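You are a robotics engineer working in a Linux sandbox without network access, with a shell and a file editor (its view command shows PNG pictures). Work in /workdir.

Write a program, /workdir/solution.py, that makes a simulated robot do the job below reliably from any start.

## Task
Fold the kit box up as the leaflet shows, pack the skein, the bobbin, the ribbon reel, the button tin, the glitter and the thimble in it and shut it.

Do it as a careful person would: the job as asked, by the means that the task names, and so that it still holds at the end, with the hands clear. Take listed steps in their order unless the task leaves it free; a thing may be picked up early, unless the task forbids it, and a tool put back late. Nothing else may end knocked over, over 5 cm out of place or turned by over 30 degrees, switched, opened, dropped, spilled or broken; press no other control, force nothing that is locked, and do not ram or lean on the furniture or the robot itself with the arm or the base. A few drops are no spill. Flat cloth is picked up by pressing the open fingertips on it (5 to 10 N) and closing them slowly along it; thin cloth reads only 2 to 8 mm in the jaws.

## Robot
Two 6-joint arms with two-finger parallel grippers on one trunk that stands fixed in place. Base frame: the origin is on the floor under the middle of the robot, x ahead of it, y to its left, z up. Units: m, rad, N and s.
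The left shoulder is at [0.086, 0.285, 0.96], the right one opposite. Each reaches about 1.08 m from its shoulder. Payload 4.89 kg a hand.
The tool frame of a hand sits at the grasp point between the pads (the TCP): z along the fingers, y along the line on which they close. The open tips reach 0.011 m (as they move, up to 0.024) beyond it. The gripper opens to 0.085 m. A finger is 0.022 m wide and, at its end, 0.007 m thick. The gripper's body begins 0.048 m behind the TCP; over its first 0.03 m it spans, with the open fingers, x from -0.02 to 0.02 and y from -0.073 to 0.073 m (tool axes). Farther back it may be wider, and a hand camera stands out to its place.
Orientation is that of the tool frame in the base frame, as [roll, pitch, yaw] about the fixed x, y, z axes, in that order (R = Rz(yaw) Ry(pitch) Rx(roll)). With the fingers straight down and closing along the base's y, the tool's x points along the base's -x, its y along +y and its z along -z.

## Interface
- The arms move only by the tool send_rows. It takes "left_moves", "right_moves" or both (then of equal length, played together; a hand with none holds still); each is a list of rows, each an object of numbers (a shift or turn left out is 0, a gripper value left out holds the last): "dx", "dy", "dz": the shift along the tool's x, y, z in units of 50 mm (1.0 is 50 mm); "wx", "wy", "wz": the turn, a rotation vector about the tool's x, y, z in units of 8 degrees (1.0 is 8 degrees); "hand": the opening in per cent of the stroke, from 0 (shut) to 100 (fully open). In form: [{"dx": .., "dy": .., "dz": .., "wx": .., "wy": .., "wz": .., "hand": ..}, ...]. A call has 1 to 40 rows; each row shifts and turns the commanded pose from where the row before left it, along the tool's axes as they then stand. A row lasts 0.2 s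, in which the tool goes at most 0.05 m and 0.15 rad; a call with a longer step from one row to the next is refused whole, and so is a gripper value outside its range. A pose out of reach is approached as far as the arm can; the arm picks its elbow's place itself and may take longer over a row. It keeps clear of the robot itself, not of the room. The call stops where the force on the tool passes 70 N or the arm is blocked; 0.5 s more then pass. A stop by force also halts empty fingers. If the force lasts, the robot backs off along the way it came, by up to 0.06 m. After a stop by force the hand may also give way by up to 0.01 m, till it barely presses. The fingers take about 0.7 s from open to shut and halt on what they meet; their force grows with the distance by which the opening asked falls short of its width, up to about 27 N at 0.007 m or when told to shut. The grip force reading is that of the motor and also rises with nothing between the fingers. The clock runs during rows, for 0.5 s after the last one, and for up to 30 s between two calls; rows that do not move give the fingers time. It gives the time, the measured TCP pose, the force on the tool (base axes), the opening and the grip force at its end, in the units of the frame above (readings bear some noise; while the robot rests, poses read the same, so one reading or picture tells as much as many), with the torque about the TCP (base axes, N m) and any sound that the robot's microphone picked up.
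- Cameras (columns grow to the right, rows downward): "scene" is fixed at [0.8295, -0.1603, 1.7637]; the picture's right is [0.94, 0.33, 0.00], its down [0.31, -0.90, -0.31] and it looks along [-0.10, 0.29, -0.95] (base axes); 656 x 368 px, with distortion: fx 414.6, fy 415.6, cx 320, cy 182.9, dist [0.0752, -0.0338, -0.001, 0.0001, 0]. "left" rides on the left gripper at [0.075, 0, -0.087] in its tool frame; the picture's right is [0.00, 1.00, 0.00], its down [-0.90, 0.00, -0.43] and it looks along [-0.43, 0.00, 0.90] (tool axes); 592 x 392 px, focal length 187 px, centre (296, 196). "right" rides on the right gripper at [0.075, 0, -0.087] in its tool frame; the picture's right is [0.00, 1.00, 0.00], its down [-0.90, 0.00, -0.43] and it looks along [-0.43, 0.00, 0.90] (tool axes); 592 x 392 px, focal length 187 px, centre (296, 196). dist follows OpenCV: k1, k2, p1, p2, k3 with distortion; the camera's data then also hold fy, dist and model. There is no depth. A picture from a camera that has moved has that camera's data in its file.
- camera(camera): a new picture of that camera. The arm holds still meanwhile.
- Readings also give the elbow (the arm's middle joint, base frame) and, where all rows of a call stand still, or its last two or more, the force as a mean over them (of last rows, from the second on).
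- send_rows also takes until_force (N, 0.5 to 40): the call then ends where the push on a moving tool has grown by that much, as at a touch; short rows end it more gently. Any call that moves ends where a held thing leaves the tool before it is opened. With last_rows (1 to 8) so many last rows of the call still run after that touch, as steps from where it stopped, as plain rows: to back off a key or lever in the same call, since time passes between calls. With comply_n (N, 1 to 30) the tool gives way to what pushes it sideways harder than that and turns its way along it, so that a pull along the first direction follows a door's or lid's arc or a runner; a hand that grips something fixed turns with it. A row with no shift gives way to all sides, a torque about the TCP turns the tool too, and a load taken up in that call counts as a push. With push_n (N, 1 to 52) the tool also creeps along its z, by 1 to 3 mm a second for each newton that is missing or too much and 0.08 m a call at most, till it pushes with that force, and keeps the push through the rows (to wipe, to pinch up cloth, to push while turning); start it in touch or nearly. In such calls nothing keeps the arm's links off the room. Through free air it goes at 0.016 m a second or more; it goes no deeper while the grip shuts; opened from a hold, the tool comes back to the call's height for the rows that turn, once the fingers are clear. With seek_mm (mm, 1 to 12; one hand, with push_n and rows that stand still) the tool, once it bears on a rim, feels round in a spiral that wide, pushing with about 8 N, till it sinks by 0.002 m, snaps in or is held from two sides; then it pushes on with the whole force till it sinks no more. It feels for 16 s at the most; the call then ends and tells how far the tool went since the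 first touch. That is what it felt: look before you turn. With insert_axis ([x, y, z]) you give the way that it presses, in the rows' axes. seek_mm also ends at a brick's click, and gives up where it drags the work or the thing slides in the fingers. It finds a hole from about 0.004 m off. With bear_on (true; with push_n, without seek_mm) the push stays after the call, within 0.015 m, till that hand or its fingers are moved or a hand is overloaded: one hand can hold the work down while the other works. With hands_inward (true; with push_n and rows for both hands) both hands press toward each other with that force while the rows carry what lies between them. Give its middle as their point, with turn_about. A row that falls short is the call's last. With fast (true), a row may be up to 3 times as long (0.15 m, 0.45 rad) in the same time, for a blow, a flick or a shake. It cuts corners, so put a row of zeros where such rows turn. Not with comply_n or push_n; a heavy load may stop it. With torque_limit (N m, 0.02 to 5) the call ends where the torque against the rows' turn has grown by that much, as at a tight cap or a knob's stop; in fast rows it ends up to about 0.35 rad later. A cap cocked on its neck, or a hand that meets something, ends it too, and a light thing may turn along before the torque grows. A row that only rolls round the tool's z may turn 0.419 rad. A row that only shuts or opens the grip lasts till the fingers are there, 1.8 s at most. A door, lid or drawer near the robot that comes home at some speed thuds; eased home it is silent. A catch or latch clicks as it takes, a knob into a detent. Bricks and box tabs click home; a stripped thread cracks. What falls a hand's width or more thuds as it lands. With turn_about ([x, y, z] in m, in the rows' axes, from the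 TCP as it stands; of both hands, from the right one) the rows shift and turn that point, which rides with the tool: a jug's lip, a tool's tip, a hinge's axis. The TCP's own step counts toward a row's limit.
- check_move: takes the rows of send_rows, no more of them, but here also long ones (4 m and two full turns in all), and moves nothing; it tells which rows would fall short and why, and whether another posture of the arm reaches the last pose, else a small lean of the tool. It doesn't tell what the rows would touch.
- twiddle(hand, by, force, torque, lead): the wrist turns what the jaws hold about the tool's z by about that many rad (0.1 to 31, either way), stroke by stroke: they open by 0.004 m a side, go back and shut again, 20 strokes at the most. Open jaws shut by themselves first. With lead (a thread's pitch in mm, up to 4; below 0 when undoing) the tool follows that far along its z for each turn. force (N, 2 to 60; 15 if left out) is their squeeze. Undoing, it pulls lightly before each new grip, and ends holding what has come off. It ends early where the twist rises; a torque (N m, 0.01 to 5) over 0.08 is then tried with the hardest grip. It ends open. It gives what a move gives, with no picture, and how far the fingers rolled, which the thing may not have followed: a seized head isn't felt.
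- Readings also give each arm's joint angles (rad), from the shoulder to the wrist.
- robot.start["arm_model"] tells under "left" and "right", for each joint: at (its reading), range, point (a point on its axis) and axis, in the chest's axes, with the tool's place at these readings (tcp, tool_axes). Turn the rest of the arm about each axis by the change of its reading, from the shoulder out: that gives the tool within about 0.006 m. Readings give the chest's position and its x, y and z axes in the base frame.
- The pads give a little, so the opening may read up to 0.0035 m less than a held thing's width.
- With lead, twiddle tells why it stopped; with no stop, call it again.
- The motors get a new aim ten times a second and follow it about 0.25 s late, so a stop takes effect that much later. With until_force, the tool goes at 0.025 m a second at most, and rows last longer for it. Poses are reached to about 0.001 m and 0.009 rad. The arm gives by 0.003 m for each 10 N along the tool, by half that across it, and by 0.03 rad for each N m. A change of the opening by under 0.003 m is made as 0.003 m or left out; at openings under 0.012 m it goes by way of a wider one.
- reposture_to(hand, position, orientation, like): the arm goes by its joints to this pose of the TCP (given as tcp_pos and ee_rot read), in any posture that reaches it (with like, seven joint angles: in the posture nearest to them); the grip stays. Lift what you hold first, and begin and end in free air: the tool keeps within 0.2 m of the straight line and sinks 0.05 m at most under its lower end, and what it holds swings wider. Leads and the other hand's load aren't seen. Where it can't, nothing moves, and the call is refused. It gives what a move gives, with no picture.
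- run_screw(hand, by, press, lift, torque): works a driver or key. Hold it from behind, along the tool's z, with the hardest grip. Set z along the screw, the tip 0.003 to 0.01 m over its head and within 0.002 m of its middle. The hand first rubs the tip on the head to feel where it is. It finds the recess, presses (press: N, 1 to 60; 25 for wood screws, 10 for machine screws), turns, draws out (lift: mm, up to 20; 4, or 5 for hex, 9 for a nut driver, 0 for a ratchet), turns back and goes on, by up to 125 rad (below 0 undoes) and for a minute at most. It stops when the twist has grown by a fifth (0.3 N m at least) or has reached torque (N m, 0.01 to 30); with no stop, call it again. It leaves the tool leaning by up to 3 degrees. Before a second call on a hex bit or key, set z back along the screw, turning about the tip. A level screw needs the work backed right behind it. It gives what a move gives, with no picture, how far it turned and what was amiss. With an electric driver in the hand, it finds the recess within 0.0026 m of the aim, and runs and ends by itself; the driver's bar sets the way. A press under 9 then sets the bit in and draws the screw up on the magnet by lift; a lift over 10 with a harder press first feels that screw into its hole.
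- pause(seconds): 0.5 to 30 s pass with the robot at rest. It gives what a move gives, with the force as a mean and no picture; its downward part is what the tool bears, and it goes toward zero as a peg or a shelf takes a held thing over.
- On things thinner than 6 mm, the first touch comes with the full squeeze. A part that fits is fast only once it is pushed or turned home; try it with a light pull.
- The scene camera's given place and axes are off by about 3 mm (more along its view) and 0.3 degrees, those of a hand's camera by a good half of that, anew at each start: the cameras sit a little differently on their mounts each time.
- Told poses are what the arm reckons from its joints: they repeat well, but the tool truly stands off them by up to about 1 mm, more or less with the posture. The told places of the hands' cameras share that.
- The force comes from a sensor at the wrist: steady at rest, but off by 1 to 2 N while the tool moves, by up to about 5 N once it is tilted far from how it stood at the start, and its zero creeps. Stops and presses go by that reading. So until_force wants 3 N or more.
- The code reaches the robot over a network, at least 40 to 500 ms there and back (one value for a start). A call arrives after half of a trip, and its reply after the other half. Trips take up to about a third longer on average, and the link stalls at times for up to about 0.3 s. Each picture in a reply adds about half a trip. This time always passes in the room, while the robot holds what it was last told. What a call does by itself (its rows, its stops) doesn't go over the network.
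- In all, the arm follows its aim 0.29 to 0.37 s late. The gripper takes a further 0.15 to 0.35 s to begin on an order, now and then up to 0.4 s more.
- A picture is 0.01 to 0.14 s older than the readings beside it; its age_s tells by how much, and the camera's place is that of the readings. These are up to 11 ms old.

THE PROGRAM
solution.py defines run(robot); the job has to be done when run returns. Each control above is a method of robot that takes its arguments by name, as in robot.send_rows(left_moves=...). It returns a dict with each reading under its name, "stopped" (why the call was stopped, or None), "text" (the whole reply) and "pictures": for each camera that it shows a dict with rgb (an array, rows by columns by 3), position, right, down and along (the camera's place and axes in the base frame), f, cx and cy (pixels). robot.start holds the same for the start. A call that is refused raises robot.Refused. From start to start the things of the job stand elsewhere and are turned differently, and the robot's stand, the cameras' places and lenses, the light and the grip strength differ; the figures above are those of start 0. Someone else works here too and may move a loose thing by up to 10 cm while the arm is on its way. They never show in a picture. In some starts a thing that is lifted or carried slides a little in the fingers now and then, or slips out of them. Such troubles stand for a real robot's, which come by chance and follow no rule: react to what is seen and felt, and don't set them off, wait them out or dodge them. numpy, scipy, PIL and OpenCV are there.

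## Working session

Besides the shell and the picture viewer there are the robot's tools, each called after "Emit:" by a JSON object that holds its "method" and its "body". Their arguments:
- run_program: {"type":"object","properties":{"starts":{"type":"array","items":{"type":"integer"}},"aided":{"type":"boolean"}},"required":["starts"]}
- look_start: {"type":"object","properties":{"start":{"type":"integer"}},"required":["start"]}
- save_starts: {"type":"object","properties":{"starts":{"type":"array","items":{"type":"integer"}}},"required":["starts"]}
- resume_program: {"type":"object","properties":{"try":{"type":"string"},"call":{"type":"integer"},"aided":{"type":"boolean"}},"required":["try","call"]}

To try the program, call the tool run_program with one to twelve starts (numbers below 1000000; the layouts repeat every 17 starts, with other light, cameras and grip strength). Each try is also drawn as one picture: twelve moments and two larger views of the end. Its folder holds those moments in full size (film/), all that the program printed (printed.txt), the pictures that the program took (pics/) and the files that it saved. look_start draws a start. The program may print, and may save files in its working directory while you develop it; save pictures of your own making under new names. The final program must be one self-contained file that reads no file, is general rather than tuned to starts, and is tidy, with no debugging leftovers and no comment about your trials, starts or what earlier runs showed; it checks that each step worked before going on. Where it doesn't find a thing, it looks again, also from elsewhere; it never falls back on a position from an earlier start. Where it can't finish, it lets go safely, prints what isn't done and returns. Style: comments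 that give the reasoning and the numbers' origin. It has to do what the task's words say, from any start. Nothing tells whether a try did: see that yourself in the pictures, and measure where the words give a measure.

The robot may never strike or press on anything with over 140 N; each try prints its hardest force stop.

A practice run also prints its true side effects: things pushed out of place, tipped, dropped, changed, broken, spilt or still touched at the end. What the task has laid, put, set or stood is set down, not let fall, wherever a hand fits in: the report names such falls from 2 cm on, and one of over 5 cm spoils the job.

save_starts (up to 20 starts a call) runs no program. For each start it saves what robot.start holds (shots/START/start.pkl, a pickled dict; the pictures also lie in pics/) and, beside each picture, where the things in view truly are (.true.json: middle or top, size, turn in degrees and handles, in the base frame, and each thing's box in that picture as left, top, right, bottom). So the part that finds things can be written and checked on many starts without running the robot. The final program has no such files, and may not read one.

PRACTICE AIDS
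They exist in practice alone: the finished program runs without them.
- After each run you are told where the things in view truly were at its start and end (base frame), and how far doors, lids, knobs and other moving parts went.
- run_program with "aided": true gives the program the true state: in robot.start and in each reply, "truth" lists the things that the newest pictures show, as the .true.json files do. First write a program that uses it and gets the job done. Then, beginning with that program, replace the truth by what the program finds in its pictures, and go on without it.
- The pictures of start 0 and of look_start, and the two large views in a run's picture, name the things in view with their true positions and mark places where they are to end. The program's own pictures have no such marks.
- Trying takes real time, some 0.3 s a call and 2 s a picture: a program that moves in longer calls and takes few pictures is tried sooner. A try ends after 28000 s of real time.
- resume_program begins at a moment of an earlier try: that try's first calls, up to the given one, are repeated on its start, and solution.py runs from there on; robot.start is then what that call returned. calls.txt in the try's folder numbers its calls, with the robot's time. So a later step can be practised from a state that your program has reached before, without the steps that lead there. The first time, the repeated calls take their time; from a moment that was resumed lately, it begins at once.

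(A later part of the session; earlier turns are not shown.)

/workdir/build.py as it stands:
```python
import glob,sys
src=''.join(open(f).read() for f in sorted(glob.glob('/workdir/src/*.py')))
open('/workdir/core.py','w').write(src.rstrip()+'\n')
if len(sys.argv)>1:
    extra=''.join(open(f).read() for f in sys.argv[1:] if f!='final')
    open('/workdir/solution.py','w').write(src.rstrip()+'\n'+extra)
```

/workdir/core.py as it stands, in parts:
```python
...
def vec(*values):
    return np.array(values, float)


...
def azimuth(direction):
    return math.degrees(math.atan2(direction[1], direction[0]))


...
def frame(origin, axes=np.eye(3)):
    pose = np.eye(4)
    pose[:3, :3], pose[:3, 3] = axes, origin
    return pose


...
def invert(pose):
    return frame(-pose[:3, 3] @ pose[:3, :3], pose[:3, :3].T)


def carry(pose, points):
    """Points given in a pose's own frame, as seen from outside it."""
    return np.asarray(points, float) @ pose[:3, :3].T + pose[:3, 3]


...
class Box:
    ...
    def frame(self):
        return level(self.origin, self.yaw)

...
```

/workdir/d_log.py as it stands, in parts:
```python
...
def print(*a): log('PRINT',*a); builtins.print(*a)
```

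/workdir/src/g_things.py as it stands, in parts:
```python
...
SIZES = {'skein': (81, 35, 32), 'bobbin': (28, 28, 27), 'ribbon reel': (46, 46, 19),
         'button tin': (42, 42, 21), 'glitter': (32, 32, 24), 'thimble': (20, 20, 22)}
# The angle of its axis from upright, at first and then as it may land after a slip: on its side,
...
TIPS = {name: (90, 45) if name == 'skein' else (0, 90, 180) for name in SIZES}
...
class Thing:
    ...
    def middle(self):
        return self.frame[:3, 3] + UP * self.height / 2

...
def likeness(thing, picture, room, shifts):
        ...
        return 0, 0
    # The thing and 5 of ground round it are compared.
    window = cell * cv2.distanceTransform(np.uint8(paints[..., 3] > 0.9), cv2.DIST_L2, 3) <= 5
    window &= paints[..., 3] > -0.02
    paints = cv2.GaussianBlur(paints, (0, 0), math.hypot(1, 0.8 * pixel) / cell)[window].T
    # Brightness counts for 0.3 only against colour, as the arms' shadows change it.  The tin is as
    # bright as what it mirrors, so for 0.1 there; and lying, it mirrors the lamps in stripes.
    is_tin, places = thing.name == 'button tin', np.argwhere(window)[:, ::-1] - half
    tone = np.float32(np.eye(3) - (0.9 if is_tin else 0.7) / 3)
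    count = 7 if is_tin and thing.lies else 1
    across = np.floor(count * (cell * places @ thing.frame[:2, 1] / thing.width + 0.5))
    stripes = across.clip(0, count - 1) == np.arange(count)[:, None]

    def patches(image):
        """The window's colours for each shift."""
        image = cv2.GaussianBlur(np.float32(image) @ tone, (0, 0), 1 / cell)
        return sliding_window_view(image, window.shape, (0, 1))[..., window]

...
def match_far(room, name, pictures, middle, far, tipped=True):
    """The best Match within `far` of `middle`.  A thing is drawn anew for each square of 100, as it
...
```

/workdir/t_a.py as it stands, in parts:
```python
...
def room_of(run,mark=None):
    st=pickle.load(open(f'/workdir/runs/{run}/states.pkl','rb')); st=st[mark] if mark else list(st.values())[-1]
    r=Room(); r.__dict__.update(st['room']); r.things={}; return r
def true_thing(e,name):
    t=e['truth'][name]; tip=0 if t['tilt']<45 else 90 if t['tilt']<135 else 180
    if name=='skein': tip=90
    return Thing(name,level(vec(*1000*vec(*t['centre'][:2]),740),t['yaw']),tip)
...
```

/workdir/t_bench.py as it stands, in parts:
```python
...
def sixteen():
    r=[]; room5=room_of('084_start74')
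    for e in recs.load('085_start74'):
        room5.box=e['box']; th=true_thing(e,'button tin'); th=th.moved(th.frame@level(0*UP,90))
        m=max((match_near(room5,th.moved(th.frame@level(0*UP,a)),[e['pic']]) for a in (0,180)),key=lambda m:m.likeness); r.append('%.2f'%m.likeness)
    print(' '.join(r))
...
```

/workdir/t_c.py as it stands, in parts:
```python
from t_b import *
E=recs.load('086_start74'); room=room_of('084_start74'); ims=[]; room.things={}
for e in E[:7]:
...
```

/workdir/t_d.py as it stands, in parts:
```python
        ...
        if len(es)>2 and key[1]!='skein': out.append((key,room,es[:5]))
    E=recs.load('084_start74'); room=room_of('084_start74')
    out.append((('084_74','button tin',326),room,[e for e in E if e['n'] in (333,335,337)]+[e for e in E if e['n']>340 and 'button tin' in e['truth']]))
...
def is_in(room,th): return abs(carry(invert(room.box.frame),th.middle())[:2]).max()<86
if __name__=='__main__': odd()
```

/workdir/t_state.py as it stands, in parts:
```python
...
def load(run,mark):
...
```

View /workdir/tmp/a.png

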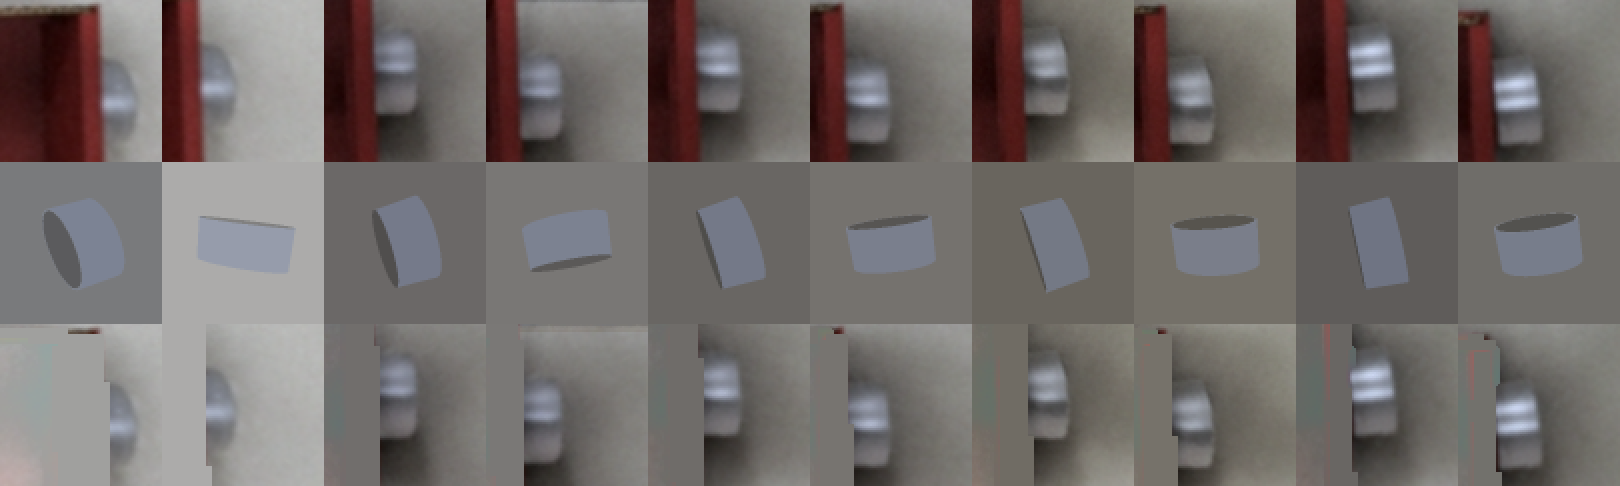

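```bash
cd /workdir && export OMP_NUM_THREADS=1 OPENBLAS_NUM_THREADS=1 && sed -n '/^def likeness/,/^# A thing, its mean/p' src/g_things.py && cat > t_m.py <<'E'
from t_d import *
import sys
SRC=inspect.getsource(core.likeness)
def variant(*subs):
    s=SRC
    for a,b in zip(subs[::2],subs[1::2]):
        assert a in s,a
        s=s.replace(a,b)
    exec(s,core.__dict__)
CASES=[]
for key,room,es in D:
    if key[1]=='button tin' and key[2]==9: CASES+=[(room,es[0:2]),(room,es[2:4])]
room5=room_of('084_start74'); E5=recs.load('085_start74'); E6=recs.load('086_start74')
CASES+=[(room5,[E5[i],E5[j]]) for i,j in ((2,6),(1,7),(0,2))]+[(room5,E6[3:5]),(room5,E6[5:7])]
def poses():
    out=[]
    for room,es in CASES:
        room.box=es[0]['box']; room.things={}; th=true_thing(es[0],'button tin')
        keep=core.TIPS['button tin']; core.TIPS['button tin']=(90,)
        m=match_far(room,'button tin',[e['pic'] for e in es],th.middle()+vec(3,2,0),50); core.TIPS['button tin']=keep
        d=carry(invert(th.frame),m.thing.middle()); yaw=(azimuth(m.thing.frame[:3,0])-azimuth(th.frame[:3,0]))%180-90
        out.append('%.2f(%.0f,%.0f,%.0f)'%(m.likeness,d[0],d[1],yaw))
    return ' '.join(out)
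if __name__=='__main__':
    for w,k in eval(sys.argv[1]):
        variant("0.9 if is_tin",f"{1-w} if is_tin","count = 7",f"count = {k}"); print(w,k,poses(),flush=True)
E
(python t_m.py "[(0.1,7),(0.2,7),(0.3,7),(0.5,7)]" > tmp/o1.txt 2>&1 & python t_m.py "[(0.1,1),(0.1,3),(0.3,3),(0.3,12),(1,12)]" > tmp/o2.txt 2>&1; wait); cat tmp/o1.txt tmp/o2.txt
```

```text
def likeness(thing, picture, room, shifts):
    """How well a picture shows a thing if it is shifted along x (columns) and y (rows), and how
    much that counts.

    The thing's drawing, in any light and on a ground of any colour, is fitted to the picture.  The
    likeness is the share that this explains of what bare ground would leave unexplained.
    """
    eye, middle, cell = picture.pose[:3, 3], thing.middle(), shifts[1] - shifts[0]
    pixel = norm(eye - middle) / picture.focal[0]
    # Views that are coarser than 3.5 a pixel or flatter than 30 degrees tell too little.
    if pixel > 3.5 or eye[2] - middle[2] < max(0.5 * norm(eye - middle), 60):
        return 0, 0
    paints = thing.drawn(eye, cell)
    half = len(paints) // 2
    offsets = shifts[0] + cell * np.arange(-half, len(shifts) + half)
    view, table, card, floor = level_view(room, picture, grid(frame(middle), offsets, offsets))
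    if not (table | card).any():
        return 0, 0
    # The thing and 5 of ground round it are compared.
    window = cell * cv2.distanceTransform(np.uint8(paints[..., 3] > 0.9), cv2.DIST_L2, 3) <= 5
    window &= paints[..., 3] > -0.02
    paints = cv2.GaussianBlur(paints, (0, 0), math.hypot(1, 0.8 * pixel) / cell)[window].T
    # Brightness counts for 0.3 only against colour, as the arms' shadows change it.  The tin is as
    # bright as what it mirrors, so for 0.1 there; and lying, it mirrors the lamps in stripes.
    is_tin, places = thing.name == 'button tin', np.argwhere(window)[:, ::-1] - half
    tone = np.float32(np.eye(3) - (0.9 if is_tin else 0.7) / 3)
    count = 7 if is_tin and thing.lies else 1
    across = np.floor(count * (cell * places @ thing.frame[:2, 1] / thing.width + 0.5))
    stripes = across.clip(0, count - 1) == np.arange(count)[:, None]

    def patches(image):
        """The window's colours for each shift."""
        image = cv2.GaussianBlur(np.float32(image) @ tone, (0, 0), 1 / cell)
        return sliding_window_view(image, window.shape, (0, 1))[..., window]

    def unexplained(colours, ground, *own):
        shading = [*np.eye(3)[..., None] * ground, *places.T, *stripes[1:]]
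        parts = [*shading, *own]
        basis, scales = np.linalg.qr(np.reshape(np.broadcast_arrays(*parts), (len(parts), -1)).T)
        colours = colours.reshape(*colours.shape[:2], -1)
        fit = colours @ np.float32(basis * np.sign(scales.diagonal()))
        fit[..., len(shading):] = fit[..., len(shading):].clip(0)   # light is never negative
        return dot(colours, colours) - dot(fit, fit)

    colours, plain = map(patches, levelled(view, table, card, floor, cell))
    colours = colours + (plain - colours) * paints[3]
    bare = unexplained(plain, 1)
    # Glare and overexposure make the paints paler.
    paler = [tone @ (paints[:3] + glare * (1 - paints[3])) for glare in (0, 100)]
    left = np.minimum(*(unexplained(colours, paints[3], *stripes[:, None] * own) for own in paler))
    share = (bare - left) / (bare + 1.5 * colours[0, 0].size)   # 1.5 is the square of the grain
    seen = sliding_window_view(table | card | floor, window.shape)[..., window].mean(-1)
    return share.clip(0), np.interp(seen, (0.65, 0.9), (0, 1)) * min(1, (1.7 / pixel) ** 2)


# A thing, its mean likeness there, and how many good views of that place the mean is worth.
0.1 7 0.76(8,-2,2) 0.80(9,-0,5) 0.75(-5,1,-4) 0.81(-2,0,-1) 0.80(-4,0,-6) 0.84(-0,-0,0) 0.74(5,-1,-1) 0.66(-13,-2,-4) 0.64(-17,-1,2) 0.70(-7,-16,83) 0.70(-5,-1,-13)
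0.2 7 0.71(8,-2,2) 0.76(9,-0,8) 0.76(-6,1,-4) 0.82(-0,-1,-1) 0.82(-4,0,-6) 0.84(-0,-0,0) 0.64(-13,-0,-1) 0.66(37,-6,-4) 0.58(6,-1,-1) 0.60(-7,-15,83) 0.64(-9,-14,83)
0.3 7 0.68(8,-2,2) 0.74(9,-0,8) 0.78(-7,1,-1) 0.82(-0,-1,-1) 0.84(-4,0,-6) 0.85(-0,-0,0) 0.62(6,-1,-1) 0.67(37,-7,-4) 0.53(43,-2,8) 0.58(44,-6,-1) 0.59(-10,-7,83)
0.5 7 0.66(8,-1,5) 0.74(9,0,8) 0.82(-1,1,-1) 0.83(1,-1,-1) 0.86(-5,0,-3) 0.87(-5,0,-3) 0.56(44,-0,8) 0.72(37,-7,-4) 0.44(29,-4,17) 0.66(44,-6,-1) 0.60(-10,-7,83)
0.1 1 0.35(-0,-1,2) 0.33(1,-1,5) 0.58(-4,1,-7) 0.57(-2,-1,-1) 0.47(-0,-0,-3) 0.53(1,-0,3) 0.27(42,1,2) 0.61(39,-5,-4) 0.44(40,-0,2) 0.35(0,-4,-7) 0.41(-0,-1,-1)
0.1 3 0.63(-15,1,-16) 0.68(13,-1,2) 0.72(1,1,-1) 0.75(-0,-1,-1) 0.75(-4,0,-6) 0.76(4,0,3) 0.63(5,-1,-1) 0.62(39,-5,-4) 0.60(5,-2,2) 0.58(-2,-17,-79) 0.63(-4,-2,-7)
0.3 3 0.54(-16,0,-10) 0.64(-14,0,-7) 0.75(2,1,-1) 0.73(-0,-1,-1) 0.78(-5,0,-6) 0.75(-7,1,-6) 0.47(43,-1,-1) 0.65(41,-7,-4) 0.50(42,-2,8) 0.58(43,-4,5) 0.50(-9,-4,-85)
0.3 12 0.72(-14,-0,-4) 0.79(6,-1,2) 0.81(-1,1,-1) 0.85(-1,0,-1) 0.86(3,-0,-3) 0.87(-1,-0,0) 0.66(6,-1,-1) 0.67(37,-7,-4) 0.39(25,-8,32) 0.58(-6,-14,89) 0.66(-10,-11,80)
1 12 0.71(-14,0,-4) 0.79(6,-1,2) 0.90(-1,1,-1) 0.88(-2,-1,-1) 0.91(5,0,3) 0.92(-3,0,0) 0.62(44,-0,8) 0.74(37,-8,-4) 0.46(16,-11,32) 0.64(33,-15,89) 0.67(-10,-11,80)
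```

```bash
cd /workdir && ls && wc -l src/*.py && cat t_m.py
```

```text
build.py
core.py
d_drop.py
d_full.py
d_log.py
d_run.py
d_state.py
d_survey.py
d_topple.py
d_x.py
dev.py
e.py
ed.py
emb.py
fake.py
kin.py
lay.py
lg.sh
lib0.py
mk.py
mont.py
p.sh
pics
recs.py
rooms.pkl
runs
seg.sh
shots
solution.py
src
src_074
src_078
src_084
start0
t_a.py
t_b.py
t_bench.py
t_c.py
t_d.py
t_data.py
t_dbg.py
t_e.py
t_ear.py
t_edge.py
t_f.py
t_find.py
t_front.py
t_g.py
t_gone.py
t_h.py
t_i.py
t_items0.py
t_j.py
t_k.py
t_l.py
t_land.py
t_lay.py
t_leaf.py
t_lid.py
t_m.py
t_m2.py
t_m3.py
t_m4.py
t_m5.py
t_pack.py
t_pack2.py
t_paint.py
t_place.py
t_plan.py
t_prof.py
t_pry.py
t_reach.py
t_reach2.py
t_reach3.py
t_reach4.py
t_reel.py
t_reloc.py
t_room.py
t_scan.py
t_share.py
t_sph.py
t_state.py
t_table.py
t_th.py
t_tin.py
t_tin0.py
t_w.py
t_x.py
tl.sh
tmp
tools.py
   145 src/a_head.py
   105 src/b_box.py
   116 src/c_arm.py
   412 src/d_hands.py
   368 src/e_see.py
    79 src/f_room.py
   243 src/g_things.py
   189 src/h_plan.py
   159 src/i_look.py
   292 src/j_fold.py
   181 src/k_steps.py
   265 src/l_pack.py
    76 src/l_shut.py
   221 src/m_job.py
  2851 total
from t_d import *
import sys
SRC=inspect.getsource(core.likeness)
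def variant(*subs):
    s=SRC
    for a,b in zip(subs[::2],subs[1::2]):
        assert a in s,a
        s=s.replace(a,b)
    exec(s,core.__dict__)
CASES=[]
for key,room,es in D:
    if key[1]=='button tin' and key[2]==9: CASES+=[(room,es[0:2]),(room,es[2:4])]
room5=room_of('084_start74'); E5=recs.load('085_start74'); E6=recs.load('086_start74')
CASES+=[(room5,[E5[i],E5[j]]) for i,j in ((2,6),(1,7),(0,2))]+[(room5,E6[3:5]),(room5,E6[5:7])]
def poses():
    out=[]
    for room,es in CASES:
        room.box=es[0]['box']; room.things={}; th=true_thing(es[0],'button tin')
        keep=core.TIPS['button tin']; core.TIPS['button tin']=(90,)
        m=match_far(room,'button tin',[e['pic'] for e in es],th.middle()+vec(3,2,0),50); core.TIPS['button tin']=keep
        d=carry(invert(th.frame),m.thing.middle()); yaw=(azimuth(m.thing.frame[:3,0])-azimuth(th.frame[:3,0]))%180-90
        out.append('%.2f(%.0f,%.0f,%.0f)'%(m.likeness,d[0],d[1],yaw))
    return ' '.join(out)
if __name__=='__main__':
    for w,k in eval(sys.argv[1]):
        variant("0.9 if is_tin",f"{1-w} if is_tin","count = 7",f"count = {k}"); print(w,k,poses(),flush=True)
```

```bash
cd /workdir && cat src/g_things.py
```

```text
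# ---------------------------------------------------------------------------------------------
# The six things
# ---------------------------------------------------------------------------------------------

# Length, width and height of each, in the order of packing; all but the skein stand on end.
SIZES = {'skein': (81, 35, 32), 'bobbin': (28, 28, 27), 'ribbon reel': (46, 46, 19),
         'button tin': (42, 42, 21), 'glitter': (32, 32, 24), 'thimble': (20, 20, 22)}
# The angle of its axis from upright, at first and then as it may land after a slip: on its side,
# upside down or, being long enough, leaning on a wall.
TIPS = {name: (90, 45) if name == 'skein' else (0, 90, 180) for name in SIZES}

# Paints, read off close pictures: red, green and blue in per cent of the table's brightness, and
# the share of the ground's colour that a shiny face mirrors.
GROUND, MIRROR, STEEL, GLEAM = (0, 0, 0, 1), (0, 0, 0, 0.75), (80, 83, 90, 0), (40, 44, 54, 0.5)
WHITE, COOL, BAND = (133, 133, 137, 0), (124, 129, 140, 0), (43, 62, 53, 0)
WOOD, THREAD, HOLE = (107, 89, 67, 0), (10, 35, 15, 0), (50, 45, 40, 0)
RIBBON, PRINT, BLUE, GOLD = (50, 17, 17, 0), (125, 105, 108, 0), (45, 54, 88, 0), (93, 76, 38, 0)
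SHADED, SATIN = (35, 36, 38, 0.45), (70, 22, 25, 0)     # white that faces sideways; lit ribbon
MOTLEY = (45, 54, 88, -0.05)    # a share below zero marks print that is left out of comparisons
SHINE = (134, 134, 138, 0)      # a highlight: a spot on the thimble's dome, or a streak on its side

# Each thing is round about one axis.  Its profile lists rims on that axis: how far along it, the
# radius, and the paint of the band that leads there.
PROFILES = {
    'skein': [(0, 3, COOL), (3, 8, COOL), (11, 14, COOL), (25, 17, COOL), (56, 17, BAND),
              (70, 14, COOL), (78, 8, COOL), (81, 3, COOL)],
    'bobbin': [(0, 3, HOLE), (0, 14, WOOD), (2.5, 14, WOOD), (2.5, 12, WOOD), (24.5, 12, THREAD),
               (24.5, 14, WOOD), (27, 14, WOOD), (27, 2.5, WOOD), (27, 0, HOLE)],
    'ribbon reel': [(0, 23, COOL), (1, 21, COOL), (18, 21, RIBBON), (19, 23, WHITE),
                    (19, 21.5, WHITE), (19, 19.5, PRINT), (19, 5, WHITE), (19, 0, HOLE)],
    'button tin': [(0, 20, STEEL), (19, 21, MIRROR), (21, 20, STEEL), (21, 18, WHITE),
                   (21, 13, BLUE), (21, 0, MOTLEY)],
    'glitter': [(0, 15.5, GOLD), (24, 16, GOLD), (24, 13.5, GOLD), (24, 0, WHITE)],
    'thimble': [(0, 9.5, MIRROR), (17, 7, MIRROR), (21, 5, STEEL), (22, 0, STEEL),
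                (15, 3.5, SHINE)],
    # Lying down, a thing has its ends in the shade, and its side catches the lamp.
    'lying ribbon reel': [(0, 23, SHADED), (1.5, 23, WHITE), (1.5, 21, SHADED), (17.5, 21, SATIN),
                          (17.5, 23, SHADED), (19, 23, WHITE), (19, 21.5, WHITE), (19, 0, SHADED)],
    'lying button tin': [(0, 20, MIRROR), (21, 21, GLEAM), (21, 20, STEEL), (21, 0, MIRROR)],
    'lying glitter': [(0, 15.5, MIRROR), (24, 16, GOLD), (24, 15, GOLD), (24, 0, MIRROR)],
    'lying thimble': [(0, 9.5, MIRROR), (17, 7.5, MIRROR), (22, 2.5, MIRROR), (2, 2.3, SHINE)]}
RING = np.array([heading(angle) for angle in range(0, 360, 15)])


class Thing:
    """One of the six things.  Its frame is level and under its middle; its axis tips toward x."""

    def __init__(self, name, pose, tip):
        self.name, self.frame, self.tip, self.lies = name, pose, tip, 0 < tip < 180
        self.length, self.width, self.height = SIZES[name]
        if tip == 45:
            self.length = self.height = self.width + (self.length - self.width) * sin(tip)
        elif self.lies and name != 'skein':
            self.length, self.height = max(self.height, self.width), self.width

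    def middle(self):
        return self.frame[:3, 3] + UP * self.height / 2

    def solid(self):
        return Solid(shifted(self.frame, UP * self.height / 2),
                     ((self.length - self.width) / 2, 0, self.height / 2), self.width / 2)

    def moved(self, pose):
        thing = copy.copy(self)
        thing.frame = pose
        return thing

    def outline(self, poses):
        """Points round its foot and along the middle of that, for each of these poses."""
        along = span(-1, 1, 0.5)[:, None, None] * vec((self.length - self.width) / 2, 0, 0)
        ring = np.vstack([RING[1::2] * self.width / 2, 0 * UP])
        points = np.unique((along + ring).reshape(-1, 3), axis=0)
        return points @ poses[:, :3, :3].transpose(0, 2, 1) + poses[:, None, :3, 3]

    def drawn(self, eye, cell):
        """Its paints as seen from `eye` on the level through its middle, at `cell` a pixel.  Its
        middle is the picture's."""
        lying = self.lies and PROFILES.get('lying ' + self.name)
        heights, radii, paints = zip(*(lying or PROFILES[self.name]))
        heights = vec(*heights) - max(heights) / 2
        axes = self.frame[:3, :3] @ turn((0, 1, 0), self.tip)
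        rims = (vec(*radii)[:, None, None] * RING + heights[:, None, None] * UP) @ axes.T
        eye = eye - self.middle()
        flat = (eye + (rims - eye) * eye[2] / (eye[2] - rims[..., 2:]))[..., :2] / cell
        size = 2 * math.ceil(np.abs(flat).max() + 7 / cell) + 1
        # Painted three times too large, for smooth edges.  Bands far from the eye come first, of
        # those on one face the outer ones, and a highlight last.
        image = np.full((3 * size, 3 * size, 4), GROUND, np.float32)
        corners = np.round(16 * (3 * flat + 1.5 * size - 0.5)).astype(np.int32)
        bands = [[max(i - 1, 0), i] for i in range(len(paints))]
        bands.sort(key=lambda band: (paints[band[1]] == SHINE,
                                     -abs(heights[band] - eye @ axes[:, 2]).min(),
                                     -max(radii[i] for i in band)))
        for band in bands:
            hull = cv2.convexHull(corners[band].reshape(-1, 2))
            cv2.fillConvexPoly(image, hull, paints[band[1]], shift=4)
        return cv2.resize(image, (size, size), interpolation=cv2.INTER_AREA)


def level_view(room, picture, points):
    """The colours that a picture shows at a level grid of points, and where the table, the box's
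    card and the floor should be behind these.  Elsewhere arms, leaflet or box hide them."""
    eye, pixels = picture.pose[:3, 3], picture.project(points)
    rays, clear = points - eye, sample(picture.clear, pixels) > 0.9
    table = room.inside(eye + rays * (room.top - eye[2]) / rays[..., 2:]) > 3.5
    start, along = carry(invert(room.board()), eye), rays @ room.board()[:3, :3]
    far = -start[2] / np.where(along[..., 2:] == 0, 1e-9, along[..., 2:])
    on_board = (start + far * along)[..., :2] - (0, LEAFLET_SIZE[1] / 2)
    clear &= (far[..., 0] < 0) | (np.abs(on_board) > LEAFLET_SIZE / 2 + 5).any(-1)
    card = np.zeros_like(clear)
    if clear.any() and norm(points.mean((0, 1)) - room.box.origin) < 450:
        skip = round(3 / norm(points[0, 1] - points[0, 0]))     # a ray for every 3 will do
        rays = rays[skip // 2::skip, skip // 2::skip]
        depths = cast(room.box.panel_frames(), eye, rays.reshape(-1, 3))[1].reshape(rays.shape[:2])
        clear &= cv2.resize(np.float32(depths > 1), clear.shape) > 0.9
        card = cv2.resize(np.float32(depths < np.inf), clear.shape) > 0.5
    return sample(picture.rgb, pixels), clear & table & ~card, clear & card, clear & ~table & ~card


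def levelled(view, table, card, floor, cell):
    """A view with the colour of its main ground where it is hidden; and the same with the other
    grounds given that colour too, or their edges would pass for a thing's."""
    main, minor = sorted((table, card), key=np.sum, reverse=True)
    ground = np.median(view[main], axis=0)
    view = np.where((table | card | floor)[..., None], view, ground)
    plain = view.copy()
    for other in (minor, floor):
        if other.any():
            # The colour tells how much of that ground there is: all over the motley floor, and
            # else within 3.5 of where the ground should end, as the box is known no better.
            step = np.median(view[other], axis=0) - ground
            inside, outside = (cell * cv2.distanceTransform(np.uint8(part), cv2.DIST_L2, 3) > 3.5
                               for part in (other, ~other))
            shares = np.clip(dot(plain - ground, step) / (step @ step + 1), inside & minor, 1.3)
            plain -= (shares * ~outside)[..., None] * step
    return view, plain


def likeness(thing, picture, room, shifts):
    """How well a picture shows a thing if it is shifted along x (columns) and y (rows), and how
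    much that counts.

    The thing's drawing, in any light and on a ground of any colour, is fitted to the picture.  The
    likeness is the share that this explains of what bare ground would leave unexplained.
    """
    eye, middle, cell = picture.pose[:3, 3], thing.middle(), shifts[1] - shifts[0]
    pixel = norm(eye - middle) / picture.focal[0]
    # Views that are coarser than 3.5 a pixel or flatter than 30 degrees tell too little.
    if pixel > 3.5 or eye[2] - middle[2] < max(0.5 * norm(eye - middle), 60):
        return 0, 0
    paints = thing.drawn(eye, cell)
    half = len(paints) // 2
    offsets = shifts[0] + cell * np.arange(-half, len(shifts) + half)
    view, table, card, floor = level_view(room, picture, grid(frame(middle), offsets, offsets))
    if not (table | card).any():
        return 0, 0
    # The thing and 5 of ground round it are compared.
    window = cell * cv2.distanceTransform(np.uint8(paints[..., 3] > 0.9), cv2.DIST_L2, 3) <= 5
    window &= paints[..., 3] > -0.02
    paints = cv2.GaussianBlur(paints, (0, 0), math.hypot(1, 0.8 * pixel) / cell)[window].T
    # Brightness counts for 0.3 only against colour, as the arms' shadows change it.  The tin is as
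    # bright as what it mirrors, so for 0.1 there; and lying, it mirrors the lamps in stripes.
    is_tin, places = thing.name == 'button tin', np.argwhere(window)[:, ::-1] - half
    tone = np.float32(np.eye(3) - (0.9 if is_tin else 0.7) / 3)
    count = 7 if is_tin and thing.lies else 1
    across = np.floor(count * (cell * places @ thing.frame[:2, 1] / thing.width + 0.5))
    stripes = across.clip(0, count - 1) == np.arange(count)[:, None]

    def patches(image):
        """The window's colours for each shift."""
        image = cv2.GaussianBlur(np.float32(image) @ tone, (0, 0), 1 / cell)
        return sliding_window_view(image, window.shape, (0, 1))[..., window]

    def unexplained(colours, ground, *own):
        shading = [*np.eye(3)[..., None] * ground, *places.T, *stripes[1:]]
        parts = [*shading, *own]
        basis, scales = np.linalg.qr(np.reshape(np.broadcast_arrays(*parts), (len(parts), -1)).T)
        colours = colours.reshape(*colours.shape[:2], -1)
        fit = colours @ np.float32(basis * np.sign(scales.diagonal()))
        fit[..., len(shading):] = fit[..., len(shading):].clip(0)   # light is never negative
        return dot(colours, colours) - dot(fit, fit)

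    colours, plain = map(patches, levelled(view, table, card, floor, cell))
    colours = colours + (plain - colours) * paints[3]
    bare = unexplained(plain, 1)
    # Glare and overexposure make the paints paler.
    paler = [tone @ (paints[:3] + glare * (1 - paints[3])) for glare in (0, 100)]
    left = np.minimum(*(unexplained(colours, paints[3], *stripes[:, None] * own) for own in paler))
    share = (bare - left) / (bare + 1.5 * colours[0, 0].size)   # 1.5 is the square of the grain
    seen = sliding_window_view(table | card | floor, window.shape)[..., window].mean(-1)
    return share.clip(0), np.interp(seen, (0.65, 0.9), (0, 1)) * min(1, (1.7 / pixel) ** 2)


# A thing, its mean likeness there, and how many good views of that place the mean is worth.
Match = collections.namedtuple('Match', 'thing likeness views')


def best_match(room, guesses, pictures, shifts):
    """The best Match among guesses at one thing, each shifted over a grid."""
    solids = room.fixed_solids() + [thing.solid() for name, thing in room.things.items()
                                    if name != guesses[0].name]
    best = Match(guesses[0], -1, 0)
    for guess in guesses:
        points = grid(frame(guess.middle()), shifts, shifts)
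        gaps = np.min([solid.distance(points) for solid in solids], axis=0) - guess.width / 2
        # The box may stand out over the table's edge.
        in_box = np.abs(carry(invert(room.box.frame), points)).max(-1) < HALF_U
        free = (gaps > -6) & ((room.inside(points) > 0) | in_box)
        pairs = [likeness(guess, picture, room, shifts) for picture in pictures if free.any()]
        views = free * sum(weight for _, weight in pairs)
        means = free * sum(share * weight for share, weight in pairs) / np.maximum(views, 1)
        if means.max() > best.likeness:
            at = np.unravel_index(means.argmax(), means.shape)
            thing = guess.moved(shifted(guess.frame, points[at] - guess.middle()))
            best = Match(thing, means[at], views[at])
    return best


def match_near(room, thing, pictures):
    """The best Match within 8 of where a thing is taken to be."""
    turns = span(-15, 15, 3) if thing.lies else [0]
    return best_match(room, [thing.moved(thing.frame @ level(0 * UP, angle)) for angle in turns],
                      pictures, span(-8, 8, 1))


def match_far(room, name, pictures, middle, far, tipped=True):
    """The best Match within `far` of `middle`.  A thing is drawn anew for each square of 100, as it
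    is seen from another angle there.  That first search is coarse enough to be fooled by an edge,
    so its three best squares are looked at closely."""
    offsets = np.arange(50 - far, far, 100)
    spots, matches = grid(frame(vec(*middle[:2], room.top)), offsets, offsets).reshape(-1, 3), []
    for tip in TIPS[name] if tipped else TIPS[name][:1]:
        # The flat skein is the same from both ends.
        turns = range(0, 180, 20) if tip == 90 and name == 'skein' else range(0, 360, 30)
        turns = turns if tip % 180 else [0]
        rough = [best_match(room, [Thing(name, level(spot, angle), tip) for angle in turns],
                            pictures, span(-50, 50, 3.2)) for spot in spots]
        rough.sort(key=lambda match: -match.likeness)
        matches += [match_near(room, match.thing, pictures) for match in rough[:3]]
    # A thing is taken to be tipped only if that fits clearly better.
    return max(matches, key=lambda match: match.likeness + 0.1 * (match.thing.tip == TIPS[name][0]))
```

```bash
cd /workdir && export OMP_NUM_THREADS=1 OPENBLAS_NUM_THREADS=1 && python build.py >/dev/null && cat > t_m6.py <<'EOF'
from t_m import *
import sys
def mk(w,k):
    s=SRC.replace("0.9 if is_tin",f"{1-w} if is_tin").replace("count = 7",f"count = {k}")
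    ns=dict(core.__dict__); exec(s,ns); return ns['likeness']
def combo(parts):
    fs=[(mk(w,k),c) for w,k,c in parts]
    def lk(*a):
        rs=[(f(*a),c) for f,c in fs]
        return sum(r[0]*c for r,c in rs), rs[0][0][1]
    core.likeness=lk
for parts in eval(sys.argv[1]):
    combo(parts); print(parts,poses(),flush=True)
EOF
nproc
(python t_m6.py "[[(0.1,1,0.5),(0.1,7,0.5)]]" > tmp/m1.txt &
python t_m6.py "[[(0.1,1,0.7),(0.1,7,0.3)]]" > tmp/m2.txt &
python t_m6.py "[[(0.1,3,1)],[(0.1,1,1)]]" > tmp/m3.txt &
python t_m6.py "[[(0.03,1,1)],[(0.0,1,1)]]" > tmp/m4.txt & wait); cat tmp/m[1-4].txt
```

```text
1
[(0.1, 1, 0.5), (0.1, 7, 0.5)] 0.55(-2,-1,2) 0.56(-2,-1,2) 0.66(-5,1,-4) 0.69(-1,-1,-1) 0.63(-1,-0,3) 0.69(0,-0,0) 0.54(-2,-1,-1) 0.63(39,-5,-4) 0.49(40,-0,2) 0.42(-5,-11,-88) 0.53(1,-2,-7)
[(0.1, 1, 0.7), (0.1, 7, 0.3)] 0.47(-2,-1,2) 0.46(2,-1,5) 0.63(-4,1,-4) 0.64(-1,-1,-1) 0.57(-0,-0,3) 0.62(0,-0,-0) 0.47(-2,-1,-1) 0.62(39,-5,-4) 0.47(40,-0,2) 0.40(-0,-3,-19) 0.48(-0,-2,-4)
[(0.03, 1, 1)] 0.41(-0,-1,2) 0.37(1,-1,5) 0.58(-4,1,-7) 0.59(-2,-1,-1) 0.47(-0,-0,-3) 0.54(1,-0,3) 0.41(-5,-0,-1) 0.66(40,-3,-4) 0.53(40,-0,2) 0.40(0,-4,-7) 0.47(-1,-1,-1)
[(0.0, 1, 1)] 0.42(1,-1,5) 0.38(1,-1,5) 0.58(-4,1,-7) 0.59(-2,-1,-1) 0.46(-0,-0,-3) 0.54(1,-0,3) 0.42(-5,-0,-1) 0.67(40,-3,-4) 0.56(40,-0,2) 0.00(-58,44,-43) 0.48(-1,-1,-1)
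```

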